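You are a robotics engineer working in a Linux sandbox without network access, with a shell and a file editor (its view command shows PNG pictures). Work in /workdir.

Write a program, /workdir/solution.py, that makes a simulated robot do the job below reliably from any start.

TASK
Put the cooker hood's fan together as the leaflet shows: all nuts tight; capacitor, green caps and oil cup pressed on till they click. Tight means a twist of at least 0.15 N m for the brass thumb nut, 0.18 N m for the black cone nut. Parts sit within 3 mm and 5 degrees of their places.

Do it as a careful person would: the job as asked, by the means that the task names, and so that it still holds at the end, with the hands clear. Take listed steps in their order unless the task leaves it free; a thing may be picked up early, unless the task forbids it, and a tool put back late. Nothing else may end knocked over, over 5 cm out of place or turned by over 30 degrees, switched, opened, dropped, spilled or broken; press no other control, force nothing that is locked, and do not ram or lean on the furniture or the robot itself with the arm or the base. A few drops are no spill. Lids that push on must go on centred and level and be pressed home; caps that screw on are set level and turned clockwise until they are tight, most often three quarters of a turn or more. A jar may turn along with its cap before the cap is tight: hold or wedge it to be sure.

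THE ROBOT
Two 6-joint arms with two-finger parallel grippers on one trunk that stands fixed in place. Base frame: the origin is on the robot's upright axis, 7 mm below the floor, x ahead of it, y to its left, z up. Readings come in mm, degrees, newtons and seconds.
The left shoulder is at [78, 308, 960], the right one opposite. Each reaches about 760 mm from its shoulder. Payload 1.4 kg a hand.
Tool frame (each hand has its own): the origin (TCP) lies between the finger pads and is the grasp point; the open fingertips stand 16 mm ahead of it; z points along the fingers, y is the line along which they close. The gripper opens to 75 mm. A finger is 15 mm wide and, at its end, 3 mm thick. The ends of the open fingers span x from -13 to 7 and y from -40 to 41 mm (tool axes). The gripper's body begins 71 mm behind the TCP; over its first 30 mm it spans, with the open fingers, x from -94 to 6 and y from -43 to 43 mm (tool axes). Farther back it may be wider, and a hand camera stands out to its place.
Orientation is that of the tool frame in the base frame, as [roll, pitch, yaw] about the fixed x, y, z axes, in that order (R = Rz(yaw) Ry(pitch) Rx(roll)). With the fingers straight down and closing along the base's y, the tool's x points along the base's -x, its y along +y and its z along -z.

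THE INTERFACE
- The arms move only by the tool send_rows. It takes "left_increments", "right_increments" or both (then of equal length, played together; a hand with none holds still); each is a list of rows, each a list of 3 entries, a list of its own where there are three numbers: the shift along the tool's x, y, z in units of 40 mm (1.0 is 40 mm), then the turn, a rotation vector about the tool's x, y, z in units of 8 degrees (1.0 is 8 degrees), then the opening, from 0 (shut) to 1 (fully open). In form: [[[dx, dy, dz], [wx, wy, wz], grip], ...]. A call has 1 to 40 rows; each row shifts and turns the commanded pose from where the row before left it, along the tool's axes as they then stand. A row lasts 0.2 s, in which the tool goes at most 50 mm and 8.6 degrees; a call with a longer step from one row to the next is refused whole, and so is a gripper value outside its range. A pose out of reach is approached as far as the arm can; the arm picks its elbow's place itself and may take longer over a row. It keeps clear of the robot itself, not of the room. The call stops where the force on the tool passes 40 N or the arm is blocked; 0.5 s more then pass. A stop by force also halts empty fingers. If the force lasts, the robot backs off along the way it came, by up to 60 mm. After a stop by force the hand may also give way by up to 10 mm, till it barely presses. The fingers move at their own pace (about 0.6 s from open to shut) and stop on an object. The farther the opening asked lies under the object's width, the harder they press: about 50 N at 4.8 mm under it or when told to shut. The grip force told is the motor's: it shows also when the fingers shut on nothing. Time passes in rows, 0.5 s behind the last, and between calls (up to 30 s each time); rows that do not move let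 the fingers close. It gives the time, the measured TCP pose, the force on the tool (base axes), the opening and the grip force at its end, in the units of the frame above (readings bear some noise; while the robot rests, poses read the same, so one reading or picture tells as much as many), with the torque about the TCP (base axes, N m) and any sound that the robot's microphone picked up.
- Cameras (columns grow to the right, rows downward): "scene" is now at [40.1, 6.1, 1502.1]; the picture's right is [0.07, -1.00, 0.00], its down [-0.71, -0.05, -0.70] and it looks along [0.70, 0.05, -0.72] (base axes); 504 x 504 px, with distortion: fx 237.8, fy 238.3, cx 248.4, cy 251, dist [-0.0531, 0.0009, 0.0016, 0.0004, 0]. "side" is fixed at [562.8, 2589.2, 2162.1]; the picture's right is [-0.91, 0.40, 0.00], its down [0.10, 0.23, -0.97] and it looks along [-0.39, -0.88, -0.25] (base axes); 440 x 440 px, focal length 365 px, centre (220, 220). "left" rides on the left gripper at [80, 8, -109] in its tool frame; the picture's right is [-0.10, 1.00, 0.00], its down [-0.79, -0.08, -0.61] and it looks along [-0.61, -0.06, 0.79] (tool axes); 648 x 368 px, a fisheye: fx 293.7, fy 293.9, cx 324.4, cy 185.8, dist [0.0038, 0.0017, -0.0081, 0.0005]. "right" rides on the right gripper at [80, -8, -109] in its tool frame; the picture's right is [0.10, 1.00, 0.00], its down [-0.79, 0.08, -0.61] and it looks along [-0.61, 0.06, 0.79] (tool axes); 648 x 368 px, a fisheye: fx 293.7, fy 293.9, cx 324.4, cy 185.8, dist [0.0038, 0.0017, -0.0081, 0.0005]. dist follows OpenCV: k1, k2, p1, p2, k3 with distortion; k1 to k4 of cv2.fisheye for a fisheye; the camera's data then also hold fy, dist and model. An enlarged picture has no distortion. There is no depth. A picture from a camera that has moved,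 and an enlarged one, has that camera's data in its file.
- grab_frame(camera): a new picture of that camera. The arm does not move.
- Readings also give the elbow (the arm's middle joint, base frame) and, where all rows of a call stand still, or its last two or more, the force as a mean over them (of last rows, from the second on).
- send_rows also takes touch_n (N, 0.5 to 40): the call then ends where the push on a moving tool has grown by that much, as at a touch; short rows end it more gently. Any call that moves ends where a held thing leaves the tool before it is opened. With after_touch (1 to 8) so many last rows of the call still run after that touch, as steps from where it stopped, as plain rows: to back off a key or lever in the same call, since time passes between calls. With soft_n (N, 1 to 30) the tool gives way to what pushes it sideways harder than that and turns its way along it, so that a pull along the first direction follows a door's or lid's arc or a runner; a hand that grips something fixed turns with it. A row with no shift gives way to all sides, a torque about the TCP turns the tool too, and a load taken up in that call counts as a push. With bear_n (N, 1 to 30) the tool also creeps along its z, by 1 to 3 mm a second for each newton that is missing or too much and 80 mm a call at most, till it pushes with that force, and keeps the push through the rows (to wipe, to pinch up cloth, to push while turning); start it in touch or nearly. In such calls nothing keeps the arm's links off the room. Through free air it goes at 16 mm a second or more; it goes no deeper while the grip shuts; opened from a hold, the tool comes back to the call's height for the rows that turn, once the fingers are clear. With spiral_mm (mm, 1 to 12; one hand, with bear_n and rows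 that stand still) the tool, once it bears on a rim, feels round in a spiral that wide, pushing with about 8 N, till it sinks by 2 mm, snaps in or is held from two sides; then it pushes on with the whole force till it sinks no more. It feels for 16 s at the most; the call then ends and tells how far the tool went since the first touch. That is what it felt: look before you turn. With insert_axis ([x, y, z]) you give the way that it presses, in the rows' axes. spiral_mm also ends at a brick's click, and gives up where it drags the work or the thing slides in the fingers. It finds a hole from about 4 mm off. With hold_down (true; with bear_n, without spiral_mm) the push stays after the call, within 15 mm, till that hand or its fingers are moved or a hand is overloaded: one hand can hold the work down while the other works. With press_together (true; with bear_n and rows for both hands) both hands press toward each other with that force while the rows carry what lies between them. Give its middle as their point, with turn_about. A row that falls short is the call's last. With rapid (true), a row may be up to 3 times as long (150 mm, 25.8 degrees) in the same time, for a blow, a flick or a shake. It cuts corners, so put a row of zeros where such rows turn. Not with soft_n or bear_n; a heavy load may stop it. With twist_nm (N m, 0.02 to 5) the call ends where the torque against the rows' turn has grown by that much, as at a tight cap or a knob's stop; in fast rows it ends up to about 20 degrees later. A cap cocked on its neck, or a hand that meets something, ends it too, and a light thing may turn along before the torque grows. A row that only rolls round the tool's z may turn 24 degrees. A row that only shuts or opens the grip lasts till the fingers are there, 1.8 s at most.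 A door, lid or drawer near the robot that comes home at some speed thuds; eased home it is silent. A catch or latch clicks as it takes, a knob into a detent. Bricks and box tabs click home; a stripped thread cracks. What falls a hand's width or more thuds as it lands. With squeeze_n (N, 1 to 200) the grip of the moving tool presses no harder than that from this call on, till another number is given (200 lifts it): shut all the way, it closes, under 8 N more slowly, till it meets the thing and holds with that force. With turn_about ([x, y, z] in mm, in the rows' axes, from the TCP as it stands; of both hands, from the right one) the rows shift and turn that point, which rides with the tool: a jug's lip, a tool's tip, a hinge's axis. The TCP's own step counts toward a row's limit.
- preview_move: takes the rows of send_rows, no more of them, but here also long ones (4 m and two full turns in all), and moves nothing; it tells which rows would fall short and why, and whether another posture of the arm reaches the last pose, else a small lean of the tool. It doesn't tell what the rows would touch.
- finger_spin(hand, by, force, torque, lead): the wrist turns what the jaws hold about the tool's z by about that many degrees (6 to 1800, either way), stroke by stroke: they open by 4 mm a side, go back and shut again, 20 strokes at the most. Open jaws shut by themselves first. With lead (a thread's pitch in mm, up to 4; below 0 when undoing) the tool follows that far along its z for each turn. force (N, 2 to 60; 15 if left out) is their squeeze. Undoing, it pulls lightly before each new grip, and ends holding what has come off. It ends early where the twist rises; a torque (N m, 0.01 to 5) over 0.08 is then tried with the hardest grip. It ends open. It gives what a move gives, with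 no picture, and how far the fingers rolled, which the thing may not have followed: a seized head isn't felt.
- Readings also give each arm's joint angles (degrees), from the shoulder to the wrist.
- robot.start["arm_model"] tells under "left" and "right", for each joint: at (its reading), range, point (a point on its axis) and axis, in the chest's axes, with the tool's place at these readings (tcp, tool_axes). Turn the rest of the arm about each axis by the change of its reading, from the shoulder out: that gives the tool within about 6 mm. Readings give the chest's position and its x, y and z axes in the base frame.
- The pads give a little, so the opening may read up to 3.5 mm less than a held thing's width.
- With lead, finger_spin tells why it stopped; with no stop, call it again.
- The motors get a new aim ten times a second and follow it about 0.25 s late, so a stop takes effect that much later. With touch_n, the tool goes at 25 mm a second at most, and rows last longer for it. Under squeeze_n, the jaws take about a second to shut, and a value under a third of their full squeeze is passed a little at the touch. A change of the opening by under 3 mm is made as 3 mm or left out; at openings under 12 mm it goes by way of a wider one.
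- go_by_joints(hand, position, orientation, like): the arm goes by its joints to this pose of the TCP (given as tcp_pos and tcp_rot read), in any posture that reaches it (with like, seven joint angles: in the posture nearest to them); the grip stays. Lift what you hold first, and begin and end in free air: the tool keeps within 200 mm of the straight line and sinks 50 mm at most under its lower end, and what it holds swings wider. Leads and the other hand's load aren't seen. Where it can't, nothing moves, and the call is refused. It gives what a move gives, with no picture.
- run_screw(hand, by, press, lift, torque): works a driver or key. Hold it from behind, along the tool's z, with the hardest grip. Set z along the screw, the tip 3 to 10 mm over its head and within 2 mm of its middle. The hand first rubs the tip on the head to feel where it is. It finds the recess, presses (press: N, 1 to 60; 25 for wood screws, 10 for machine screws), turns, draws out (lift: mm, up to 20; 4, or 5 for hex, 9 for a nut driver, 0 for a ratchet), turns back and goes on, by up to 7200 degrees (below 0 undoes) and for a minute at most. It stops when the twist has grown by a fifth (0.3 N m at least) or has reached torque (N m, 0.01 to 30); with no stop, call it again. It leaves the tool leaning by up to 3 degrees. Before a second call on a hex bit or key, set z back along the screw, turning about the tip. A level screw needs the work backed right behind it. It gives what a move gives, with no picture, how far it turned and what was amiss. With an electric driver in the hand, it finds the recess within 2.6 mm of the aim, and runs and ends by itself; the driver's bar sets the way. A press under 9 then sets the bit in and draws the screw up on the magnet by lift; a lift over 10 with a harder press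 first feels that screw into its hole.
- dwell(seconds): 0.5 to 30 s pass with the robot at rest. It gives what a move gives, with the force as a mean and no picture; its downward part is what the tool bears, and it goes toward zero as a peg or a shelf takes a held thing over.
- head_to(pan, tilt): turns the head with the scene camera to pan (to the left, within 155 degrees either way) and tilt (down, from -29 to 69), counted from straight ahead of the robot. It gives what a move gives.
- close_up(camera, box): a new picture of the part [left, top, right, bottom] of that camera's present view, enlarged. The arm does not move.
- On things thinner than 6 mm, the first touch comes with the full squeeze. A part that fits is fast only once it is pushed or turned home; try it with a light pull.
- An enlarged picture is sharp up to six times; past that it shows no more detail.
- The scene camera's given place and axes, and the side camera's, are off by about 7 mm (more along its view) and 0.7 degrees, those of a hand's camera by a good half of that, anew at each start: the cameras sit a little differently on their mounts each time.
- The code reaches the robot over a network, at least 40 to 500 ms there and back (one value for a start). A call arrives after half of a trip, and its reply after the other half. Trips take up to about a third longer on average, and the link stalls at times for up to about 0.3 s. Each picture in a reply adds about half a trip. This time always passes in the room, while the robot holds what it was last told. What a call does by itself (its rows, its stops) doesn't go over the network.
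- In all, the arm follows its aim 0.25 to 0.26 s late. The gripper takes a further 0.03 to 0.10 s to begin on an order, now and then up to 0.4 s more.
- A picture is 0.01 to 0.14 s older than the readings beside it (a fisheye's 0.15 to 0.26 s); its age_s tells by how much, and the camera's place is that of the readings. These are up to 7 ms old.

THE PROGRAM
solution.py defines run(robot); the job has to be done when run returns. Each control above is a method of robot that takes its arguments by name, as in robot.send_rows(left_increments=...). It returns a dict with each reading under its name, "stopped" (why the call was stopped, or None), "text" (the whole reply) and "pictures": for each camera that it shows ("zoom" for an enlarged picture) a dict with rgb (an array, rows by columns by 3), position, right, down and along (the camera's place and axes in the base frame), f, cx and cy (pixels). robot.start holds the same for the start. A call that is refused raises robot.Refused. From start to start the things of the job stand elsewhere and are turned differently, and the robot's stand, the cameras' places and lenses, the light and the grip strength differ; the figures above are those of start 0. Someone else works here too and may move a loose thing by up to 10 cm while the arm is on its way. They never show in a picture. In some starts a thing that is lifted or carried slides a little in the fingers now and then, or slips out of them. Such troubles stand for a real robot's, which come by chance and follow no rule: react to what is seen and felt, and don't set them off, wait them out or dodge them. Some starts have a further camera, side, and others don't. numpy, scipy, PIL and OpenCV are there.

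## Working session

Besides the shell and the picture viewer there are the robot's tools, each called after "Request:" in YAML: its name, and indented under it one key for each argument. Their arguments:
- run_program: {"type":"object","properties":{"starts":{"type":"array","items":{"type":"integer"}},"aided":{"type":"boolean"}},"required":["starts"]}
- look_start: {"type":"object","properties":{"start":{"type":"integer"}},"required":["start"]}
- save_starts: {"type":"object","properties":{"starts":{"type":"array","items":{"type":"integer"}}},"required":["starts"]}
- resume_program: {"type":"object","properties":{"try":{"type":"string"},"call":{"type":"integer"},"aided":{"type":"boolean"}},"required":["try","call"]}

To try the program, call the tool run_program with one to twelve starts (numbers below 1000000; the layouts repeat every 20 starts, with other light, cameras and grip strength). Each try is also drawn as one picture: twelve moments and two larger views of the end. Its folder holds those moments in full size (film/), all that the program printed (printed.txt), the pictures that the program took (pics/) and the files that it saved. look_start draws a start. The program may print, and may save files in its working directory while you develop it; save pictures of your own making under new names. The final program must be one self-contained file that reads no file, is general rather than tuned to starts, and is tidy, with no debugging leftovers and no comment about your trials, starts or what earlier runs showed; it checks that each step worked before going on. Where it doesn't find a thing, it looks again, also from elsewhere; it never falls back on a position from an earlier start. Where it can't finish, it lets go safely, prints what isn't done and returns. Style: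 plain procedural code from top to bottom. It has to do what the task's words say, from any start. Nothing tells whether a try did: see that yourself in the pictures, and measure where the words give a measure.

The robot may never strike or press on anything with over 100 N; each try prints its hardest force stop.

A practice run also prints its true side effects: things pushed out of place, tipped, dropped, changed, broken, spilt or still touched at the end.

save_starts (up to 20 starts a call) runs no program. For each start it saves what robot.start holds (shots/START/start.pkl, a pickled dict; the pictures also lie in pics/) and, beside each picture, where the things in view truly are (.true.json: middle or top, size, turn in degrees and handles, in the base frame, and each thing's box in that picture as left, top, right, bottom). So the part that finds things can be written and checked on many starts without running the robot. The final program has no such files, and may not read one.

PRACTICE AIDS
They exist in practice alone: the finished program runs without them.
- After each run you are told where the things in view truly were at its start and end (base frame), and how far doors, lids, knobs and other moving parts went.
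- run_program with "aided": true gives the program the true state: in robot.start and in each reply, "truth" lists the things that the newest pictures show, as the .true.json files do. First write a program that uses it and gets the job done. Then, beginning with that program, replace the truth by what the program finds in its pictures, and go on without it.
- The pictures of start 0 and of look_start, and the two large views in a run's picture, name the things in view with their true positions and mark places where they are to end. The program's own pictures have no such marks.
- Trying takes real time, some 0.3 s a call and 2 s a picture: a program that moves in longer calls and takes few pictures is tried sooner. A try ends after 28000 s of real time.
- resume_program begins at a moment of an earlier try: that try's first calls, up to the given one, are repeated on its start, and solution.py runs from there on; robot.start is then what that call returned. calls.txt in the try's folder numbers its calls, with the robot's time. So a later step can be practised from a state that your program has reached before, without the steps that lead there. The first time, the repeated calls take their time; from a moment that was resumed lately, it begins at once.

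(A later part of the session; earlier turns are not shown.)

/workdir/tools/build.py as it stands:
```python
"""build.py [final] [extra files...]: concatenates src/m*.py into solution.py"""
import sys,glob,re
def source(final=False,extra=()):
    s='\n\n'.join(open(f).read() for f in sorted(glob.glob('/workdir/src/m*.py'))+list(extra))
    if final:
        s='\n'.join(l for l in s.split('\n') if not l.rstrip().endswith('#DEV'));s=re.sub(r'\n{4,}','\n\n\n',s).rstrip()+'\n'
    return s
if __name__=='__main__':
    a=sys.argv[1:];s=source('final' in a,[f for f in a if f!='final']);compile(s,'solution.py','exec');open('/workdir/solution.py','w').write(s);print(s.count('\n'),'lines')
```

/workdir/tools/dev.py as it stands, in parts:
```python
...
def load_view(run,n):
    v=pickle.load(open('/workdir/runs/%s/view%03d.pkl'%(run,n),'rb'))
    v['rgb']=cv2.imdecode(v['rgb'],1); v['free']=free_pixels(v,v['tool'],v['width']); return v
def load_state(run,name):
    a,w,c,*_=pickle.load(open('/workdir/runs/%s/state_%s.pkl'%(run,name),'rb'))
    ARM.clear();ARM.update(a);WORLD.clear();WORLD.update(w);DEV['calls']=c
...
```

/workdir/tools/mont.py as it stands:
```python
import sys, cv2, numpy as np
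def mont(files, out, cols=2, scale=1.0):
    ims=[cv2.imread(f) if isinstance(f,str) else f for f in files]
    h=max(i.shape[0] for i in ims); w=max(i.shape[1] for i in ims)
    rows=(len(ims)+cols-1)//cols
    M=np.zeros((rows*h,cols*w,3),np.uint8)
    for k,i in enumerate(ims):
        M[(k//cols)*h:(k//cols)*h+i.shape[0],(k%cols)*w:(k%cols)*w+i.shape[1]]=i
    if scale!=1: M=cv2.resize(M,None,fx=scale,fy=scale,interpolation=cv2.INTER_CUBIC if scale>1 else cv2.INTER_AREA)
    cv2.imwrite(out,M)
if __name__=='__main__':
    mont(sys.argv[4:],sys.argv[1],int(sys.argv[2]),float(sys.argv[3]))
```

```bash
cd /workdir && cat src/m8_handle.py
```

```text
# ------------------------------------------------------ picking and setting down

# For each kind: the width that is gripped, the height of the pads on the part,
# the least height of the fingertips, and the squeeze in newtons.
GRIPS = {'capacitor': (18, 20, 14, 200), 'rubber mount': (20, 6, 2, 12), 'motor': (52, 18, 9, 200),
         'thumb nut': (22, 12.5, 4, 30), 'spacer': (18, 6, 2, 30), 'impeller': (24, 11, 6.6, 200),
         'cone nut': (27.5, 8, 2, 30), 'housing': (3, 116, 111.6, 200), 'green cap': (16, 9, 2.5, 30),
         'grease guard': (36, 35, 31.1, 200), 'oil cup': (46, 13, 4, 30)}
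PAD = np.array([0.0, 0.0, 10.0])       # the middle of the finger pads, in the tool's frame
COLLAR_RADIUS = 51.5
AZIMUTHS = range(0, 360, 15)
UPRIGHT_TILTS = (12, 18, 6, 24, 0, 30, 36, 42, 48, 54, -12, -24, -36)


def is_endwise(kind, grasp):
    """A grasp is its azimuth, its tilt and a side: of the housing's collar, or of another part's two ends."""
    return kind != 'housing' and grasp[2] != 0


def facing(kind, grasp):
    return rot_z(grasp[0]) @ rot_x(90 * grasp[2] * is_endwise(kind, grasp))


def grasp_pose(kind, grasp):
    """The tool's pose in the part's frame."""
    _, tilt, side = grasp
    _, height, floor, _ = GRIPS[kind]
    axes = facing(kind, grasp) @ rot_y(-tilt) @ FINGERS_DOWN
    if is_endwise(kind, grasp):
        return pose(axes, SHAPES[kind]['centre'] - axes @ PAD)
    tips = 6 * abs(axes[2, 2]) + 6.3 * abs(axes[2, 0])
    if abs(tilt) < 70:
        height = max(height, floor + tips)
    elif abs(tilt) > 110:
        height = min(height, SHAPES[kind]['height'] - 2 - tips)
    return pose(axes, height * UP + side * COLLAR_RADIUS * axes[:, 1] - axes @ PAD)


def grip_width(kind, grasp):
    if is_endwise(kind, grasp):
        return SHAPES[kind]['height']
    return 32 if kind == 'capacitor' and grasp[0] % 180 else GRIPS[kind][0]


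def open_width(kind, grasp):
    return grip_width(kind, grasp) + (20 if kind == 'housing' else 12)


def posture_cost(hand, tools, width, points, least=3.5):
    """How awkward these poses of the tool are, or None where one is out of reach or touches something."""
    joints = list(itertools.takewhile(lambda q: q is not None, (joints_for(hand, tool, 1) for tool in tools)))
    if len(joints) < len(tools):
        return None
    if min(clearance(tool, width, points) for tool in tools) < least:
        return None
    gap = min(gap_to_hand(apply(invert(tool), points), width + 4) for tool in tools)
    return 1.5 * max(0, 10 - min(map(room_in_joints, joints))) + 2 * max(0, 8 - gap) + 0.04 * abs(joints[0][5])


def levelled(part):
    """A round part's frame, spun about its axis so that its y is level."""
    frame = part['pose']
    if part['kind'] in YAW_PERIOD or abs(frame[2, 2]) > 0.997:
        return frame
    return frame @ pose(rot_z(heading(frame[2])))


def picking_pose(kind, frame, grasp):
    """The tool's pose on a loose part, raised by what the fingertips need; None if that is too much."""
    tool = frame @ grasp_pose(kind, grasp)
    tips = np.vstack([finger_corners(width, side)[:12] for side in (1, -1)
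                      for width in (grip_width(kind, grasp), open_width(kind, grasp))])
    by_curved_sides = kind != 'capacitor' and abs(frame[2, 2]) < 0.7 and not is_endwise(kind, grasp)
    highest = min(apply(tool, PAD)[2] + (-1 if by_curved_sides else 4.5), apply(frame, SHAPES[kind]['skin'])[:, 2].max() - 4)
    for rise in np.arange(0, max(highest - apply(tool, tips)[:, 2].min(), 0.1), 0.5):
        if gap_to_ground(apply(shifted(tool, rise * UP), tips)) > 3.6:
            return shifted(tool, rise * UP)
    return None


def pick_cost(hand, kind, frame, grasp, points):
    nominal = frame @ grasp_pose(kind, grasp)
    if abs(nominal[2, 1]) > 0.45 or joints_for(hand, nominal) is None:
        return None
    if is_endwise(kind, grasp) and frame[2, :3] @ facing(kind, grasp)[:, 0] > -0.8:
        return None
    tool = picking_pose(kind, frame, grasp)
    if tool is None:
        return None
    tools = [shifted(tool, rise * UP) for rise in (0, 12, 28)]
    cost = posture_cost(hand, tools, open_width(kind, grasp), points, 2.3 if kind in BIG_KINDS else 3.5)
    return cost and (cost + 2 * (tool - nominal)[2, 3] + 0.3 * abs(angle_between(tool[:3, 0], UP) - 102)
                     + 15 * abs(tool[2, 1]) + 10 * is_endwise(kind, grasp))


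def grasps_of(kind, tilts):
    azimuths = range(0, 360, 90) if kind == 'capacitor' else AZIMUTHS
    sides = (1, -1) if kind == 'housing' else (0,)
    endwise = itertools.product((0, 90, 180, 270), [tilt for tilt in tilts if tilt > 0], (1, -1))
    return list(itertools.product(azimuths, tilts, sides)) + list(endwise) * (90 in tilts)


def picks(hand, part, frame, tilts, *but):
    """The grasps with which this hand can take a part that lies at frame, the best first."""
    points = obstacles(*but, *[part] * (part['kind'] not in BIG_KINDS), near=frame[:3, 3])
    costs = [(pick_cost(hand, part['kind'], frame, grasp, points), grasp) for grasp in grasps_of(part['kind'], tilts)]
    return sorted(item for item in costs if item[0] is not None)


def sight_part(hand, part, extra):
    """Refines a loose part's pose from where the hand is now; tells whether it is there."""
    kind = part['kind']
    view, blockers = photograph(hand, middle_of(part), SHAPES[kind]['size'] + 12), blockers_for(hand, part)
    found = fit(view, model_of(kind), part['pose'], part['doubt'] + extra, blockers, widths=(7, 4, 2.5, 1.5, 1))
    note('sight part', view['n'], found['score'], difference(found['pose'], part['pose']))  #DEV
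    show(view, 'part %.2f' % found['score'], (model_of(kind), found['pose'], blockers))  #DEV
    if found['score'] > 0.45:
        part['pose'], part['doubt'] = found['pose'], found['doubt']
    return found['score'] > 0.45


def in_base_axes(tool, doubt):
    axes = np.kron(np.eye(2), tool[:3, :3])
    return axes @ doubt @ axes.T


def sight_load(hand, view):
    """Measures how the part sits in the fingers, where it may have slid or turned."""
    arm = ARM[hand]
    tool, model = tool_now(hand), model_of(arm['part']['kind'])
    expected, blockers = tool @ arm['hold'], blockers_for(hand)[:-1]
    found = fit(view, model, expected, in_base_axes(tool, spread(0.6, 0.4, 0.6, 0.6, 1.5, 0.6)), blockers, expected)
    if found['score'] < arm['sharpness'] - 0.08:
        doubt = in_base_axes(tool, spread(3, 0.5, 3, 2, 6, 2))
        turned = [turned_about(expected, apply(tool, PAD), rotation_of(turn * tool[:3, 1])) for turn in (-16, -8, 0, 8, 16)]
        fits = [fit(view, model, frame, doubt, blockers, widths=(9, 6, 4, 2.5, 1.5, 1)) for frame in turned]
        best = max(fits, key=lambda other: other['support'])
        found = best if best['score'] > found['score'] + 0.04 else found
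    note('load', view['n'], found['score'], difference(invert(tool) @ found['pose'], arm['hold']))  #DEV
    arm['hold'], arm['sharpness'] = invert(tool) @ found['pose'], found['score']
    return found['score'] > 0.35


def photograph_load(hand):
    shape, hold = load_of(hand)
    return photograph(hand, apply(tool_now(hand) @ hold, 0.4 * shape['centre']), 1.1 * shape['size'] + 16)


def is_holding(hand):
    """Whether the part is still between the fingers. If not, it is taken to lie below them."""
    arm = ARM[hand]
    if arm['part'] and abs(arm['width'] - arm['held_width']) > min(3.5, 0.6 * arm['held_width']):
        note('LOST', arm['part']['kind'], arm['width'], arm['held_width'])  #DEV
        let_go(hand, 12)
    return arm['part'] is not None


def close_on(hand, part, width, squeeze):
    """Shuts the jaws on a part, and tells whether they hold something of this width."""
    arm = ARM[hand]
    set_jaws(hand, 0, squeeze)
    note('closed', part['kind'], arm['width'], width)  #DEV
    if not max(0.6, width - 4.5) < arm['width'] < width + 2.5:
        set_jaws(hand, width + 12)
        return False
    arm.update(part=part, hold=invert(tool_now(hand)) @ pose_of(part), held_width=arm['width'], sharpness=0.75)
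    return True


def let_go(hand, extra):
    arm = ARM[hand]
    part, arm['part'] = arm['part'], None
    part['pose'], part['doubt'] = tool_now(hand) @ arm['hold'], spread(1, 1, 1, 3, 3, 3)
    set_jaws(hand, arm['held_width'] + extra)


def rise(hand, height, speed=12):
    return glide(hand, shifted(tool_now(hand), height * UP), speed)


def lift(hand, height):
    """Raises the hand, and learns a big part's weight from how far the arm falls short."""
    part, goal = ARM[hand]['part'], shifted(tool_now(hand), height * UP)
    wanted = joints_for(hand, goal, -2.5)
    for _ in range(3):
        glide(hand, goal)
        if wanted is None or part is None or part['kind'] not in BIG_KINDS:
            break
        sag = sag_per_newton(hand, wanted)
        extra = sag @ (wanted - ARM[hand]['q']) / (sag @ sag)
        part['weight'] = min(max(part.get('weight', 0) + extra, 0), 10)
        note('weight', part['weight'], wanted - ARM[hand]['q'], sag)  #DEV
        if extra < 1.5:
            break


def pick(hand, part, grasp):
    """Takes a loose part and lifts it; tells whether the hand has it."""
    arm, kind = ARM[hand], part['kind']
    note('PICK', hand, kind, grasp, part['pose'][:3, 3])  #DEV
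    arm['opening'] = open_width(kind, grasp)
    grip = invert(part['pose']) @ picking_pose(kind, part['pose'], grasp)
    if not travel(hand, joints_for(hand, shifted(part['pose'] @ grip, 28 * UP))):
        return False
    if not sight_part(hand, part, spread(2, 2, 1, 1, 1, 1)):
        return False
    arrived = glide(hand, part['pose'] @ grip, 8)
    trim(hand, part['pose'] @ grip, 1)
    if arrived and sight_part(hand, part, spread(1, 1, 0.3, 0.5, 0.5, 0.5)):
        trim(hand, part['pose'] @ grip, 0.8)
        note('at grasp', difference(part['pose'] @ grip, tool_now(hand)))  #DEV
        if close_on(hand, part, grip_width(kind, grasp), GRIPS[kind][3]):
            pads = apply(arm['hold'] @ grip, PAD)
            squared = turned_about(arm['hold'], pads, swing((arm['hold'] @ grip)[:3, 1], (0, 1, 0)))
            arm['hold'] = shifted(squared, (0, -pads[1], 0))
            view = photograph_load(hand)
            sight_load(hand, view)
            show(view, 'held', (model_of(kind), tool_now(hand) @ arm['hold']))  #DEV
    lift(hand, 28)
    return is_holding(hand)


def push(hand, *forces):
    """Lets the held part, or the fingertips, push with these forces in turn."""
    arm = ARM[hand]
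    point = apply(arm['hold'], (0, 0, 0)) if arm['part'] else FINGER_TIP * UP
    aims = [arm['aim']]
    for force in forces:
        strain = lean(hand, arm['q'], force, point)
        aim = at_rest(hand, arm['q']) + strain + np.clip(strain, -1, 1) * drag(arm['q'])
        aims += list(np.linspace(aims[-1], aim, 4)[1:]) + [aim]
    return send(hand, aims[1:])


def free_spots(part, hands):
    """Flat places with room for a part, those that suit these hands first."""
    shape = SHAPES[part['kind']]
    girth = shape['girth' if part['kind'] in BIG_KINDS else 'size']
    foot = min(girth, 81)
    points = obstacles(part)
    needed = np.where(points[:, 2] > WORLD['table'] + 55, girth, foot)
    spots = []
    for depth in np.arange(WORLD['edge'], WORLD['foot'][1], 25):
        for across in np.arange(WORLD['right'] - 125, WORLD['left'], 25):
            spot = apply(WORLD['bench'], (depth, across, 0))
            room = (np.hypot(*(points - spot).T[:2]) - needed).min()
            levels = levels_near(spot, foot + 12)
            off_plate = np.abs(apply(invert(WORLD['plate']['pose']), spot)[:2]).max() > PLATE_SLAB[0]
            if room > 22 and len(levels) == 1 and off_plate and abs(across) > 130 + girth and on_bench(spot, foot + 45):
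                strain = sum(abs(length((spot - shoulder(hand))[:2]) - 370) for hand in hands)
                spots.append((strain - 2 * min(room, 90), (*spot[:2], levels[0])))
    chosen = []
    for _, spot in sorted(spots):
        if all(math.dist(spot, other) > 45 for other in chosen):
            chosen.append(np.array(spot))
    return chosen[:14]


def setting_down(hand, part, grasp, quarters, spots, wanted):
    """Where a part in this grasp can be set down so that wanted holds: the tool's pose, or None.

    quarters is 0 for upright, 1 or -1 for on its side, and 2 or -2 for upside down.
    """
    kind = part['kind']
    tilt = grasp[1]
    exact = tilt - 90 * quarters
    pitches = [pitch for pitch in dict.fromkeys((exact, min(max(exact, -35), 46)))
               if abs(pitch - exact) < (3 if kind in BIG_KINDS else 14) and -46 < pitch < 70]
    if is_endwise(kind, grasp) and quarters != 1:
        return None
    grip, centre = grasp_pose(kind, grasp), SHAPES[kind]['centre']
    for spot, pitch in itertools.product(spots, pitches):
        points = obstacles(part, near=spot)
        for yaw in heading(spot - shoulder(hand)) + np.array([0, 25, -25, 50, -50, 75, -75, 100, -100]):
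            released, resting = [rot_z(yaw) @ rot_y(angle) @ facing(kind, grasp).T for angle in (tilt - pitch, 90 * quarters)]
            tool = pose(released, spot + resting_height(kind, released) * UP - released @ centre) @ grip
            frame = pose(resting, spot + resting_height(kind, resting) * UP - resting @ centre)
            cost = posture_cost(hand, [shifted(tool, height * UP) for height in (2.5, 30)], open_width(kind, grasp), points)
            if cost is not None and cost < 12 and wanted(frame):
                return tool @ invert(grip)
    return None


def set_down(hand, frame):
    """Sets the held part down at frame and lets go of it."""
    arm = ARM[hand]
    note('SET DOWN', hand, frame[:3, 3], tilt_of(frame))  #DEV
    skin = SHAPES[arm['part']['kind']]['skin']
    level = apply(frame, skin)[:, 2].min()
    above = joints_for(hand, shifted(frame @ invert(arm['hold']), 22 * UP), -3)
    if above is None or not travel(hand, above) or not is_holding(hand):
        return
    sight_load(hand, photograph_load(hand))
    for _ in range(2):
        tool = tool_now(hand)
        corners = np.vstack([BODY_CORNERS, finger_corners(arm['width'], 1), finger_corners(arm['width'], -1)])
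        drop = min(apply(tool @ arm['hold'], skin)[:, 2].min() - level, gap_to_ground(apply(tool, corners)) - 2.5)
        if drop > 4:
            rise(hand, 1 - drop, 6)
        else:
            trim(hand, shifted(tool, -drop * UP), 0.6, 2)
    let_go(hand, 12)
    rise(hand, 30)


def tilts_near(frame):
    return [tilt for tilt in range(-174, 181, 6) if abs(abs(tilt) - tilt_of(frame)) < 56]


def regrasp(part, placers, wanted):
    """Takes a part and sets it down nearer to upright, or else where it is easier to get at."""
    frame = part['pose'] = levelled(part)
    lying = round(tilt_of(frame) / 90)
    options = {hand: picks(hand, part, frame, tilts_near(frame)) for hand in SIDE}

    def can_be_turned_up(at):
        tilts = (48, 54, -48, -42) if tilt_of(at) < 135 else (144, 138, -138, -132)
        return any(picks(hand, part, at, tilts) for hand in placers)

    aims = [(0, wanted), (1, can_be_turned_up), (2, can_be_turned_up)][:lying + 1] + [(lying, lambda at: True)]
    for turns, suits in aims:
        for hand in sorted(SIDE, key=lambda hand: options[hand][:1] or [(999,)]):
            spots = free_spots(part, {hand, placers[0]}) if options[hand] else []
            best = {grasp[1:]: (cost, grasp) for cost, grasp in reversed(options[hand])}
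            for _, grasp in sorted(best.values()):
                target = setting_down(hand, part, grasp, turns if grasp[1] > 0 else -turns, spots, suits)
                if target is not None:
                    if pick(hand, part, grasp):
                        set_down(hand, target)
                    return True
    note('NO REGRASP', part['kind'], {hand: len(options[hand]) for hand in SIDE})  #DEV
    return False


def move_away(part):
    hands = sorted(SIDE, key=lambda hand: reach_to(hand, part))
    return not inspect(part) or regrasp(part, hands, lambda at: length((at - part['pose'])[:2, 3]) > 90)


def make_room_for(part):
    """Moves the loose neighbour that keeps most grasps off a part."""
    frame = levelled(part)

    def grasps_without(other):
        return sum(len(picks(hand, part, frame, tilts_near(frame), other)) for hand in SIDE)

    others = [other for other in things(part, WORLD['plate'])
              if 'seat' not in other and length(middle_of(other) - middle_of(part)) < 230]
    return bool(others) and move_away(max(others, key=grasps_without))
```

```bash
cd /workdir && cat src/m8b_seat.py src/m8c_screw.py src/m8d_plate.py src/m9_run.py; cat tmp/dv.py tmp/x.py tools/lg.sh
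```

```text
# ------------------------------------------------------------- seating a part

# The leaflet's steps: the kind, its places on the plate, its height over the table
# when it is home, and its height when it first meets what it goes on.
STEPS = {'capacitor': ([(90, -85)], 10, 20.2), 'rubber mount': (STUDS, 10, 35.7), 'motor': ([AXIS], 22, 35.7),
         'thumb nut': (STUDS, 26, 35.7), 'spacer': ([AXIS], 53, 95), 'impeller': ([AXIS], 65, 95),
         'cone nut': ([AXIS], 83, 95), 'housing': ([AXIS], 12, 25.7), 'green cap': (POSTS, 120, 129.7),
         'grease guard': ([AXIS], 125.5, 134), 'oil cup': ([AXIS], 153, 167.5)}
CLICKING = ('capacitor', 'green cap', 'oil cup')
SCREWED = {'thumb nut': 0.15, 'cone nut': 0.18}      # the twist, in N m, that counts as tight
CENTRED_ON = {'spacer': 'motor', 'impeller': 'motor', 'cone nut': 'motor', 'grease guard': 'housing',
              'oil cup': 'grease guard'}
MATING_RING = {'motor': (62, 0), 'housing': (100, 104), 'grease guard': (49, 0)}    # radius and height


def fitted(kind=None):
    return [part for part in things() if 'seat' in part and kind in (None, part['kind'])]


def home_of(kind, place):
    """A part's place in the plate's frame."""
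    if kind in CENTRED_ON:
        place = fitted(CENTRED_ON[kind])[0]['seat'][:2, 3]
    return pose(np.eye(3), (*place, STEPS[kind][1]))


def over(seat, height):
    """The pose above a seat at this height over the table."""
    return WORLD['plate']['pose'] @ pose(seat[:3, :3], (*seat[:2, 3], height))


def approach_height(kind, seat):
    """The height at which a part clears all that stands round its place."""
    standing = np.vstack([apply(part.get('seat', np.eye(4)), SHAPES[part['kind']]['skin'])
                          for part in [WORLD['plate']] + fitted()])
    near = np.hypot(*(standing - seat[:3, 3]).T[:2]) < SHAPES[kind]['girth'] + 8
    return standing[near, 2].max() + 16


def placings(hand, kind, home):
    """The cost and the azimuth on the plate of the best way to seat a part in each class of grasp."""
    top = approach_height(kind, home)
    frames = [over(home, height) for height in np.linspace(home[2, 3], top, 3 + int((top - home[2, 3]) / 45))]
    points = obstacles(near=frames[1][:3, 3] + 60 * UP)
    best = {}
    for grasp in grasps_of(kind, UPRIGHT_TILTS):
        azimuth, tilt, side = grasp
        grip = grasp_pose(kind, grasp)
        cost = posture_cost(hand, [frame @ grip for frame in frames], open_width(kind, grasp) - 3, points, 1.5)
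        if cost is not None:
            cost += abs(tilt - 12) * (1 if kind in CLICKING else 0.5)
            key = azimuth % YAW_PERIOD.get(kind, 15), tilt, side
            best[key] = min(best.get(key, (math.inf,)), (cost, azimuth))
    return best


def best_transfer(part, frame, ways):
    """The best hand and grasp with which a part goes from frame straight to its seat, or None."""
    options = []
    for hand in SIDE:
        for cost, grasp in picks(hand, part, frame, {key[1] for key in ways[hand]}):
            key = grasp[0] % YAW_PERIOD.get(part['kind'], 15), *grasp[1:]
            if key in ways[hand]:
                options.append((cost + ways[hand][key][0], hand, grasp, ways[hand][key][1] - grasp[0]))
    return min(options, default=None)


def sight_assembly(hand, view, doubt, *but):
    """Measures where the plate, with all that is on it, lies as this hand sees it."""
    plate = WORLD['plate']
    parts = [part for part in fitted() if part['home'] and all(part is not other for other in but)]
    model = model_of('plate') + [(SHAPES[part['kind']], part['seat']) for part in parts]
    blockers = blockers_for(hand, plate, *parts)
    found = fit(view, model, plate['pose'], doubt, blockers, widths=(5, 3, 2, 1.3, 1))
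    note('assembly', view['n'], found['score'], difference(found['pose'], plate['pose']))  #DEV
    DEV['assembly'] = (model, found['pose'], blockers)  #DEV
    if found['score'] > 0.35:
        plate['pose'], plate['doubt'] = found['pose'], found['doubt']
    return found['score'] > 0.35


def level_plate():
    frame = WORLD['plate']['pose']
    WORLD['plate']['pose'] = pose(rot_z(heading(frame[:3, 0])), (*frame[:2, 3], WORLD['table']))


def sight_widely(hand, *but):
    """A first, wide look at the assembly from a new posture."""
    level_plate()
    top = max([part['seat'][2, 3] for part in fitted()], default=0)
    view = photograph(hand, apply(WORLD['plate']['pose'], (10 + 0.6 * top) * UP), 200)
    seen = sight_assembly(hand, view, spread(2, 2, 1, 0.3, 0.3, 0.5), *but)
    show(view, 'wide', DEV['assembly'])  #DEV
    return seen


def sight_joint(hand, sway=0.4):
    """Looks at the held part and at its place together."""
    view = photograph_load(hand)
    sight_assembly(hand, view, WORLD['plate']['doubt'] + spread(*[sway] * 3, *[sway / 6] * 3))
    sight_load(hand, view)
    show(view, 'joint', DEV['assembly'], (model_of(ARM[hand]['part']['kind']), tool_now(hand) @ ARM[hand]['hold']))  #DEV


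def misfit(hand, seat):
    """The shift that takes the held part's holes to the tips that go into them, and the turn."""
    kind = ARM[hand]['part']['kind']
    ring = pose(np.eye(3), MATING_RING.get(kind, (0, 0))[1] * UP)
    here, goal = tool_now(hand) @ ARM[hand]['hold'] @ ring, over(seat, STEPS[kind][2]) @ ring
    error = difference(goal, here)
    if kind not in YAW_PERIOD:
        error[3:] = vector_of(swing(here[:3, 2], goal[:3, 2]))
    return error


def mating_point(hand):
    """The middle of the held part's holes, in the tool's frame."""
    return apply(ARM[hand]['hold'], MATING_RING.get(ARM[hand]['part']['kind'], (0, 0))[1] * UP)


def shift_load(hand, step, speed=6):
    tool = tool_now(hand)
    return glide(hand, shifted(turned_about(tool, apply(tool, mating_point(hand)), rotation_of(step[3:])), step[:3]), speed)


def aiming_step(hand, seat, offset):
    """By how much a turn of the shoulder joint alone would miss the place, and the joint step that mends it."""
    kind = ARM[hand]['part']['kind']
    radius = MATING_RING.get(kind, (20,))[0]
    error = misfit(hand, seat)
    gap, hover = -error[2], 2.5 + radius * math.radians(length(error[3:5]) + tilt_of(seat))
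    arc = jacobian(hand, ARM[hand]['q'], mating_point(hand))[:3, 1]
    error[:3] -= arc * error[2] / arc[2] - offset
    yaw_lever = radius * (kind in YAW_PERIOD)
    step = correction(hand, error, mating_point(hand), yaw_lever)
    step[1] += (hover - gap) / arc[2]
    step[1] *= not -1.8 < step[1] * arc[2] < 1
    return math.hypot(*error[:2], yaw_lever * math.radians(error[5]), max(0, gap - hover - 2.5)), step


def line_up(hand, seat, offset):
    """Nudges the held part till it hovers in line with its place, as the camera confirms."""
    for look in range(4):
        for _ in range(5):
            miss, step = aiming_step(hand, seat, offset)
            if miss < 0.3 + 0.1 * look:
                break
            nudge(hand, np.clip(step, -2.5, 2.5))
        sight_joint(hand)
        note('lined up', look, aiming_step(hand, seat, offset)[0], misfit(hand, seat))  #DEV
        if aiming_step(hand, seat, offset)[0] < 0.45 + 0.1 * look:
            break


def land(hand, gap):
    """Lowers the part with the shoulder joint alone, so that the other joints keep their aim."""
    arm = ARM[hand]
    rest, shoulder_joint = at_rest(hand, arm['q']), np.eye(6)[1]
    turn = (gap + 2) / -jacobian(hand, arm['q'], mating_point(hand))[2, 1] + 0.8
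    send(hand, [rest + shoulder_joint * (drag(arm['q'])[1] + turn * t) for t in np.linspace(0, 1, 8)])


def corner_first(hand, seat):
    """The capacitor's seat, leaned on its corner toward the shoulder, and the two ways into that corner."""
    axes = over(seat, 0)[:3, :2]
    signs = np.where((shoulder(hand) - over(seat, 0)[:3, 3]) @ axes > 0, 1, -1)
    return seat @ pose(rotation_of((-4.2 * signs[1], 2.6 * signs[0], 0))), (axes * signs).T


def engage(hand, seat):
    """Gets the held part started on its stud, shaft or rim, and tells whether it is."""
    arm = ARM[hand]
    kind = arm['part']['kind']
    seat, ways = corner_first(hand, seat) if kind == 'capacitor' else (seat, np.zeros((2, 3)))
    for attempt in range(5):
        sight_joint(hand)
        for hover in (30, 8, 8):
            error = misfit(hand, seat)
            if -error[2] > hover + 6 or hover == 8 and (length(error[3:5]) > 1.2 or length(error[:2]) > 4):
                shift_load(hand, error + np.r_[hover * UP, 0, 0, 0], 10)
                if -error[2] > hover + 15:
                    sight_widely(hand)
        sight_joint(hand, 0.8)
        if not is_holding(hand) or length(misfit(hand, seat)[3:5]) > 6:
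            return False
        line_up(hand, seat, 0.25 * attempt * rot_z(137 * attempt)[:, 0] * (attempt > 1) - 1.3 * ways.sum(axis=0))
        land(hand, -misfit(hand, seat)[2])
        if ways.any():
            note('before slide', misfit(hand, seat))  #DEV
            push(hand, *[np.array(shares) @ ways - 3 * UP for shares in ((3, 0), (0, 3), (3.5, 0.5), (0.5, 3.5))], -6 * UP)
        sight_joint(hand, 1.2)
        error = misfit(hand, seat)
        note('LANDED', kind, attempt, DEV['n'], error, arm['force'])  #DEV
        if error[2] > (1.3 if kind in SCREWED else 2.5) and length(error[:2]) < 2.5:
            return True
        rise(hand, max(error[2], 0) + 6, 6)
    return False


def push_home(hand, seat):
    """Lowers the held part to its seat and presses it down, till it clicks if it is to click."""
    kind, clicks = ARM[hand]['part']['kind'], WORLD['clicks']
    _, home, entry = STEPS[kind]
    shift_load(hand, misfit(hand, seat) * (0, 0, 1, 1, 1, 0) + np.r_[(home - entry) * UP, 0, 0, 0], 5)
    for force in (8, 14, 20, 26, 31) if kind in CLICKING else (5,):
        push(hand, -force * UP)
        note('bear', force, ARM[hand]['force'], misfit(hand, seat), ARM[hand]['width'])  #DEV
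        if WORLD['clicks'] > clicks:
            break
    relax(hand)


def measure_seat(hand, part):
    """Measures how a part sits on the assembly, and tells whether it is there at all."""
    kind = part['kind']
    sight_widely(hand, part)
    view, blockers = photograph(hand, middle_of(part), 1.1 * SHAPES[kind]['size'] + 20), blockers_for(hand, part)
    sight_assembly(hand, view, WORLD['plate']['doubt'] + spread(0.1, 0.1, 0.1, 0.02, 0.02, 0.02), part)
    found = fit(view, model_of(kind), pose_of(part), spread(0.5, 0.5, 3, 2, 2, 1), blockers, widths=(7, 4, 2.5, 1.5, 1))
    show(view, 'seat %.2f' % found['score'], DEV['assembly'], (model_of(kind), found['pose'], blockers))  #DEV
    note('SEAT', kind, view['n'], found['score'], (invert(WORLD['plate']['pose']) @ found['pose'])[:3, 3], tilt_of(found['pose']))  #DEV
    if found['score'] > 0.4:
        part['seat'] = invert(WORLD['plate']['pose']) @ found['pose']
    return found['score'] > 0.4


def put_on(hand, seat):
    """Carries the held part to its seat, puts it on and lets go; tells whether it went on."""
    part, clicks = ARM[hand]['part'], WORLD['clicks']
    kind = part['kind']
    home = STEPS[kind][1]
    save_state('held%d' % DEV['calls'])  #DEV
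    above = joints_for(hand, over(seat, approach_height(kind, seat)) @ invert(ARM[hand]['hold']), -3)
    if above is None or not (travel(hand, above) and is_holding(hand) and sight_widely(hand) and engage(hand, seat)):
        return False
    if kind in SCREWED:
        relax(hand)
    else:
        push_home(hand, seat)
    let_go(hand, 18 if kind == 'housing' else 9)
    height = (part['pose'] - WORLD['plate']['pose'])[2, 3]
    part.update(seat=pose(seat[:3, :3], (*seat[:2, 3], max(home, height))), home=False, clicked=WORLD['clicks'] > clicks)
    rise(hand, 25)
    return True
# ------------------------------------------------------------------ screwing
# ------------------------------------------------- pulling the plate within reach

def plate_track(handle, shift):
    """The poses through which the plate goes, turning as it trails, when this point of it is pulled."""
    frames = [WORLD['plate']['pose']]
    for _ in range(3):
        lever = frames[-1][:3, :2] @ handle
        turn = rot_z(math.degrees(np.cross(lever, shift / 3)[2] / (lever @ lever + 125 ** 2)))
        frames.append(shifted(turned_about(frames[-1], frames[-1][:3, 3] + lever, turn), shift / 3))
    return frames[1:]


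def in_the_way(frames):
    """The loose parts that the plate would sweep on this track."""
    def is_near(part, frame, margin):
        points = apply(invert(frame) @ part['pose'], SHAPES[part['kind']]['skin'])
        return (np.abs(points) < PLATE_SLAB + margin)[:, :2].all(axis=1).any()

    return [part for part in WORLD['parts'] if any(is_near(part, *at) for at in zip(frames, (4, 8, 12)))]


def plate_cost(frame):
    """How badly the plate lies there: far from the arms, askew, or close to a mat or the table's edge."""
    skin = SHAPES['plate']['skin']
    rim = apply(frame, skin[skin[:, 2] < 5])
    gaps = [(np.abs(apply(invert(mat), rim)) - corner)[:, :2].max(axis=1).min() for mat, corner in WORLD['mats']]
    gaps.append(apply(invert(WORLD['bench']), rim)[:, 0].min() - WORLD['edge'])
    askew = (heading((invert(WORLD['bench']) @ frame)[:3, 0]) + 45) % 90 - 45
    strain = sum(max(0, length((frame[:3, 3] - shoulder(hand))[:2]) - 410) ** 2 for hand in SIDE) / 200
    return strain + sum(max(0, 18 - gap) ** 2 for gap in gaps) / 2 + askew ** 2 / 10


def handle_grasp(handle, shift):
    """The best hand and pose of the tool, as low as can be, for a pull on a post or stud; or None."""
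    options = []
    for height in (32, 45, 60) if handle in POSTS else (24,):
        point = apply(WORLD['plate']['pose'], (*handle, height))
        others, own = obstacles(WORLD['plate'], near=point), obstacles(near=point)
        for hand, azimuth, tilt in itertools.product(SIDE, AZIMUTHS, UPRIGHT_TILTS):
            axes = rot_z(azimuth) @ rot_y(-tilt) @ FINGERS_DOWN
            tools = [pose(axes, point - axes @ (PAD + back * UP)) for back in (0, 20, 40)]
            taking = posture_cost(hand, tools, 30, own, 6)
            leaving = taking and posture_cost(hand, [shifted(tool, shift) for tool in tools], 30, others, 6)
            if leaving:
                options.append((taking + leaving + height + 0.3 * abs(tilt - 36), hand, tools[0]))
    return min(options, key=lambda option: option[0])[1:] if options else None


def pull_plate(handle, shift):
    """Slides the plate by one of its posts or studs; tells whether a hand could get at that."""
    plate, grasp = WORLD['plate'], handle_grasp(handle, shift)
    if grasp is None:
        return False
    hand, tool = grasp
    grip, backward = invert(plate['pose']) @ tool, pose(np.eye(3), -40 * UP)
    note('PULL', hand, grip[:3, 3], 180 - tilt_of(tool), shift, difference(plate_track(handle, shift)[-1], plate['pose'])); before = plate['pose']  #DEV
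    ARM[hand]['opening'] = 30
    if not (travel(hand, joints_for(hand, tool @ backward)) and sight_widely(hand)):
        return False
    glide(hand, plate['pose'] @ grip)
    trim(hand, plate['pose'] @ grip)
    set_jaws(hand, 0)
    start = tool_now(hand)
    path = paced(hand, [ARM[hand]['q']] + straight(hand, start, shifted(start, shift)), 7)
    send(hand, [aim + lean(hand, q, 5 * unit(shift), PAD) for q, aim in zip(path, leading_aims(hand, path))])
    relax(hand)
    plate['pose'] = plate_track(handle, (tool_now(hand) - start)[:3, 3] * (1, 1, 0))[-1]
    set_jaws(hand, 30)
    glide(hand, tool_now(hand) @ backward)
    find_plate(hand, apply(plate['pose'], (*handle, 0)), 6)
    note('pulled', difference(plate['pose'], before))  #DEV
    return True


def find_plate(hand, pivot, sway):
    """Finds the plate again after it has slid, and turned about a point."""
    plate = WORLD['plate']
    level_plate()
    view = photograph(hand, middle_of(plate), 220)
    model = model_of('plate') + [(SHAPES[part['kind']], part['seat']) for part in fitted()]
    blockers, doubt = blockers_for(hand, plate, *fitted()), spread(sway, sway, 1, 0.3, 0.3, 3)
    guesses = [align(view, model, turned_about(plate['pose'], pivot, rot_z(yaw)), doubt, blockers) for yaw in range(-30, 31, 2)]
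    fits = [fit(view, model, guess, doubt, blockers, guess, (8, 5, 3.5, 2.5, 1.5, 1))
            for guess, _ in sorted(guesses, key=lambda guess: -guess[1])[:4]]
    found = max(fits, key=lambda other: other['score'])
    show(view, 'plate %.2f' % found['score'], (model, found['pose'], blockers))  #DEV
    note('find plate', view['n'], found['score'])  #DEV
    if found['score'] > 0.45:
        plate['pose'] = found['pose']
    return found['score'] > 0.45


def bring_plate():
    """Clears the plate's way and pulls it to where the hands can work on it from above."""
    shifts = [WORLD['bench'][:3, :2] @ (-depth, across) for depth in range(0, 121, 15) for across in range(-24, 25, 8)]
    stuck, barred = [], []
    for _ in range(10):
        level_plate()
        frame = WORLD['plate']['pose']
        pulls = [(plate_cost(frame) - 22, None, None, [])]
        for handle, shift in itertools.product(set(POSTS + STUDS) - set(barred), shifts):
            if shift.any() and angle_between(frame[:3, :2] @ handle, shift) < 70:
                track = plate_track(handle, shift)
                parts = in_the_way(track)
                cost = plate_cost(track[-1]) + 0.05 * length(shift) + sum(25 + 999 * (id(part) in stuck) for part in parts)
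                pulls.append((cost, handle, shift, parts))
        _, handle, shift, parts = min(pulls, key=lambda pull: pull[0])
        if handle is None:
            break
        if parts:
            stuck += [] if move_away(parts[0]) else [id(parts[0])]
        elif not pull_plate(handle, shift):
            barred.append(handle)
# ---------------------------------------------------------------------- run

def wake(robot):
    """Sets up the records and takes both arms to their resting place."""
    WORLD.clear()
    WORLD.update(robot=robot, plate={'kind': 'plate'}, parts=[], mats=[], walls=np.zeros((0, 3)), clicks=0,
                 random=np.random.default_rng(1))
    for hand in SIDE:
        ARM[hand] = {'calibration': CALIBRATION_GUESS, 'stiction': np.full((2, 6), 0.5), 'opening': 75, 'part': None}
    take_readings(robot.start)
    for hand in SIDE:
        go_by_joints(hand, *ARM[hand]['read'])
        if DEV.get('resume'): continue  #DEV
        swing_to(hand, np.r_[ARM[hand]['q'][0], HOME[1:]])
        swing_to(hand, HOME)


def next_loose(kind):
    """A loose part of this kind, looked for again if none is known."""
    for hands in ((), ('left', 'right')):
        if hands:
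            take_stock(survey(hands))
        loose = [part for part in things() if part['kind'] == kind and 'seat' not in part]
        if loose:
            return min(loose, key=lambda part: (part.get('tries', 0) // 4, middle_of(part)[0]))
    raise RuntimeError('a %s was not found' % kind)


def put_aside(hand, grasp):
    """Sets down a part that cannot be seated in its present grasp."""
    part = ARM[hand]['part']
    target = setting_down(hand, part, grasp, 0, free_spots(part, [hand]), lambda frame: True)
    if target is not None:
        set_down(hand, target)
    if ARM[hand]['part']:
        raise RuntimeError('there is no room to set the %s down' % part['kind'])


def fetch_and_put_on(kind, place):
    """Gets a part of this kind onto its place, standing it upright first if need be."""
    home = home_of(kind, place)
    for attempt in range(12):
        part = next_loose(kind)
        part['tries'] = part.get('tries', 0) + 1
        if not inspect(part):
            continue
        level_plate()
        ways = {hand: placings(hand, kind, home) for hand in SIDE}
        ease = {hand: min(ways[hand].values(), default=(999,))[0] for hand in SIDE}
        part['pose'] = levelled(part)
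        plan = best_transfer(part, part['pose'], ways)
        note('PLAN', kind, plan, ease, time.process_time())  #DEV
        limit = min(ease.values()) + 45 + 12 * attempt
        if plan is None or plan[0] > limit:
            if regrasp(part, sorted(SIDE, key=ease.get), lambda at: (best_transfer(part, at, ways) or (999,))[0] < limit):
                continue
        if plan is None:
            make_room_for(part)
            continue
        _, hand, grasp, yaw = plan
        if pick(hand, part, grasp):
            if put_on(hand, home @ pose(rot_z(yaw))):
                return hand, part
            if is_holding(hand):
                put_aside(hand, grasp)
    raise RuntimeError('a %s could not be put on' % kind)


def mount(kind, place):
    hand, part = fetch_and_put_on(kind, place)
    measure_seat(hand, part)
    part['home'] = True
def save_state(name):
    note('STATE',name,'cpu',time.process_time())
    pickle.dump((ARM,{k:v for k,v in WORLD.items() if k!='robot'},DEV['calls'],DEV['n']),open('state_%s.pkl'%name,'wb'))
def resume(robot,run,name):
    a,w,c,*n=pickle.load(open('/workdir/runs/%s/state_%s.pkl'%(run,name),'rb'));ARM.update(a);WORLD.update(w);WORLD['robot']=robot;DEV['calls']=0;DEV['n']=n[0] if n else 100
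def stages(first,last):
    todo=[(k,pl) for k,(places,_,_) in STEPS.items() for pl in places]
    for i in range(first,last+1):
        note('==== STEP',i,todo[i][0]);mount(*todo[i]);save_state(str(i))
def guarded(f):
    try:f()
    except Exception:note(traceback.format_exc());print('FAILED')
_note=note
def note(*w):
    _note(*w)
    if w and w[0]=='==== STEP':DEV['step_at']=DEV['calls']
    if DEV.get('calls',0)-DEV.get('step_at',1e9)>DEV.get('limit',260):
        DEV['step_at']=1e9;raise Exception('dev limit')
def run(robot):
    def f():
        wake(robot);calibrate();V=survey(('right','left'));map_table(V);take_stock(V);del V;save_state('stock')
        bring_plate();save_state('plate')
        stages(0,16)
    guarded(f)
# lg.sh RUN [from_call] : condensed log
grep -v -E " (sight (left|right|part)|candidate|assembly|load|misfit|at grasp|spot plate|calibrated|table) " /workdir/runs/$1/log.txt | awk -v f=${2:-0} -v t=${3:-99999} '($2+0>=f && $2+0<=t) || $1+0==0' | sed -E 's/np\.float64\(([0-9]+)\.[0-9]*\)/\1/g; s/ +/ /g; s/\[ /[/g' | grep -v '^ \[' | cut -c1-170
```

```bash
cd /workdir && awk '$2+0>=720' runs/026_start0/log.txt | sed -E 's/np\.float64\(([0-9]+)\.[0-9]*\)/\1/g; s/ +/ /g' | cut -c1-170 | head -30; cat tools/dev.py; cat tools/u13.py
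```

```text
1103 721 assembly 232 0.7 [ 0.57 -0.86 0.39 -0.01 0.35 -0.16]
1103 722 assembly 233 0.67 [-0.09 -0.05 -0.02 0.02 0.03 0.08]
1103 722 SEAT impeller 233 0.77 [-0.39 0.18 68.42] 0.22
1103 722 STATE 9 cpu 70.89
1103 722 ==== STEP 10 cone nut
1109 724 inspect cone nut right 234 0.55 29.56 [ 2.04 -1.7 0.47]
1109 724 PLAN cone nut (14, 'right', (180, 24, 0), -60) {'left': 1, 'right': 6} 72.58
1109 724 PICK right cone nut (180, 24, 0) [ 431.16 -419.96 755.17]
1115 726 sight part 235 0.44 [ 0.9 -2.49 -1.04 -1.03 -5.11 -3.13]
1119 728 inspect cone nut right 236 0.57 27.67 [-0.29 0.2 1.28]
1119 728 PLAN cone nut (14, 'right', (180, 24, 0), -60) {'left': 1, 'right': 6} 74.44
1119 728 PICK right cone nut (180, 24, 0) [ 431.62 -420.76 756.21]
1125 730 sight part 237 0.41 [ 1.42 0.8 0.79 1.03 -3.44 0.2 ]
1131 732 inspect cone nut right 238 0.51 25.49 [ 1.29 -0.5 -2.44]
1131 732 PLAN cone nut (15, 'right', (195, 24, 0), -75) {'left': 1, 'right': 6} 76.42
1131 732 PICK right cone nut (195, 24, 0) [ 432.87 -421.89 753.51]
1138 734 sight part 239 0.44 [-0.66 -0.59 0.94 4.53 -3.44 -0.98]
1143 736 inspect cone nut right 240 0.51 30.81 [-0.3 -1.11 -0.1 ]
1143 736 PLAN cone nut (15, 'right', (180, 24, 0), -60) {'left': 1, 'right': 6} 78.45
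1143 736 PICK right cone nut (180, 24, 0) [ 431.9 -421.08 754.07]
1149 738 sight part 241 0.4 [ 0.15 -0.09 1.29 -0.57 -3.17 -5.15]
1154 740 inspect cone nut right 242 0.54 26.5 [ 1.13 0.88 -0.89]
1154 740 PLAN cone nut (14, 'right', (180, 24, 0), -60) {'left': 1, 'right': 6} 80.49
1154 740 PICK right cone nut (180, 24, 0) [ 433.46 -421.62 752.64]
1161 742 sight part 243 0.34 [-1.7 -0.49 2.79 -1.1 -8.49 9.25]
1168 744 inspect cone nut right 244 0.47 28.65 [-2.83 -0.5 3.36]
1180 750 candidate cone nut [ 426. -426. 768.] 0.39 0.58 27.72
1183 752 inspect cone nut right 248 0.56 26.57 [ 4.55 -0.4 -2. ]
1183 752 PLAN cone nut (14, 'right', (180, 24, 0), -60) {'left': 1, 'right': 6} 84.18
1183 752 PICK right cone nut (180, 24, 0) [ 433.35 -422.1 753.36]
"""from dev import *  -> all of the program's modules + helpers to load runs"""
import sys,os,glob,pickle,json
sys.path.insert(0,'/workdir/tools')
from build import source
from mont import mont
open('/workdir/tmp/sol_dev.py','w').write(source())
exec(compile(source(),'/workdir/tmp/sol_dev.py','exec'),globals())
DEV['save']=False; DEV['log']=sys.stdout
def load_view(run,n):
    v=pickle.load(open('/workdir/runs/%s/view%03d.pkl'%(run,n),'rb'))
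    v['rgb']=cv2.imdecode(v['rgb'],1); v['free']=free_pixels(v,v['tool'],v['width']); return v
def load_state(run,name):
    a,w,c,*_=pickle.load(open('/workdir/runs/%s/state_%s.pkl'%(run,name),'rb'))
    ARM.clear();ARM.update(a);WORLD.clear();WORLD.update(w);DEV['calls']=c
def recalibrated(v):
    v['tool']=tool_at(v['hand'],v['q']);v['camera']=v['tool']@camera_mount(v['hand'],ARM[v['hand']]['calibration']);v['free']=free_pixels(v,v['tool'],v['width']);return v
NAMES={'fan back plate':'plate','fan motor':'motor','rubber mount':'rubber mount','white shaft spacer':'spacer','fan impeller':'impeller','fan housing':'housing','grease guard':'grease guard','brass thumb nut':'thumb nut','black cone nut':'cone nut','green push cap':'green cap','black capacitor':'capacitor','brown oil cup':'oil cup'}
def truth(s):
    """true things of start s in the program's own frame: kind, centre, tilt, size"""
    L={}
    for f in glob.glob('/workdir/shots/%d/pics/*.true.json'%s):
        for t in json.load(open(f))['things']:L[t['name'],tuple(t['centre'])]=t
    p=[t for t in L.values() if t['name']=='fan back plate'][0]
    G=WORLD['plate']['pose']@invert(pose(rot_z(p['yaw']),[*p['centre'][:2],p['foot_top_z'][0]]))
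    return [(NAMES.get(t['name'],t['name']),apply(G,t['centre']),t['tilt'],t['size']) for t in L.values()]
from dev import *
def plate(p):
    sx,sy,top,bot,cx,cy,ox,oy,ix,iy,h,foot,base,st,sh,pt=p
    return make_shape([(post, [(4.95, base), (4.95, sh), (2.9, sh), (2.9, pt-1), (2, pt), (0, pt)]) for post in POSTS]
        + [(stud, [(2.65, base), (2.65, st-1), (1.9, st), (0, st)]) for stud in STUDS],
        [((-sx,-sy,bot),(sx,sy,top),0),((cx-ox,cy-oy,foot),(cx+ox,cy-iy,h),0),((cx-ox,cy+iy,foot),(cx+ox,cy+oy,h),0),((cx-ox,cy-iy,foot),(cx-ix,cy+iy,h),0),((cx+ix,cy-iy,foot),(cx+ox,cy+iy,h),0)],2)
p=np.array([114.6,109.6,11.4,2.5,90,-85,20.3,13.3,16.5,9.5,21.8,12.2,12,36,116,130])
data=[]
for s in (9,6,3,0):
    run='026_start%d'%s
    st=sorted(int(f.split('held')[1][:-4]) for f in glob.glob('/workdir/runs/%s/state_held*'%run))[0]
    load_state(run,'held%d'%st);n0=pickle.load(open('/workdir/runs/%s/state_held%d.pkl'%(run,st),'rb'))[3];hold=ARM['right']['hold'];f=WORLD['plate']['pose']
    for n in range(n0+1,n0+5):
        v=load_view(run,n);bl=[(SHAPES['capacitor'],v['tool']@hold)]
        r=fit(v,[(plate(p),np.eye(4))],f,spread(2,2,1,.3,.3,.5),bl);f=r['pose'] if n==n0+1 else f;data.append((v,r['pose'],bl,n>n0+1))
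    load_state(run,'stock')
    for n in (45,5,8,16,19):
        v=load_view(run,n);v=recalibrated(v);r=fit(v,[(plate(p),np.eye(4))],WORLD['plate']['pose'],spread(2,2,1,.3,.3,.5));data.append((v,r['pose'],[],False))
def total(p):
    m=[(plate(p),np.eye(4))];return sum(fit(v,m,f,spread(1,1,1,.3,.3,.3),bl,f,(2,1))['support'] for v,f,bl,_ in data)
best=total(p);print(best)
for step in (.5,.25,.12):
    for i in range(len(p)-1):
        for sg in (1,-1):
            moved=False
            while True:
                q=p.copy();q[i]+=sg*step;t=total(q)
                if t<=best:break
                p,best,moved=q,t,True
            if moved:break
    print(p,best,flush=True)
m=[(plate(p),np.eye(4))]
ims=[]
for v,f,bl,c in data:
    r=fit(v,m,f,spread(1,1,1,.3,.3,.3),bl,f,(3,2,1));print(round(r['score'],2),end=' ')
    if c:ims.append(show(v,'',(m,r['pose'],bl))[250:,:520])
cv2.imwrite('/tmp/a.jpg',np.hstack([ims[0],ims[3],ims[9]]))
```

```bash
cd /workdir && cat > tools/u15.py <<'EOF'
from dev import *
load_state('026_start0','9')
ims=[load_view('026_start0',n)['rgb'][::-1,::-1,::-1] for n in (234,235,237,239,241,243)]
cv2.imwrite('/tmp/a.jpg',np.vstack([np.hstack(ims[:3]),np.hstack(ims[3:])]))
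EOF
cd tools && python3 u15.py
```

```text
(no output)
```

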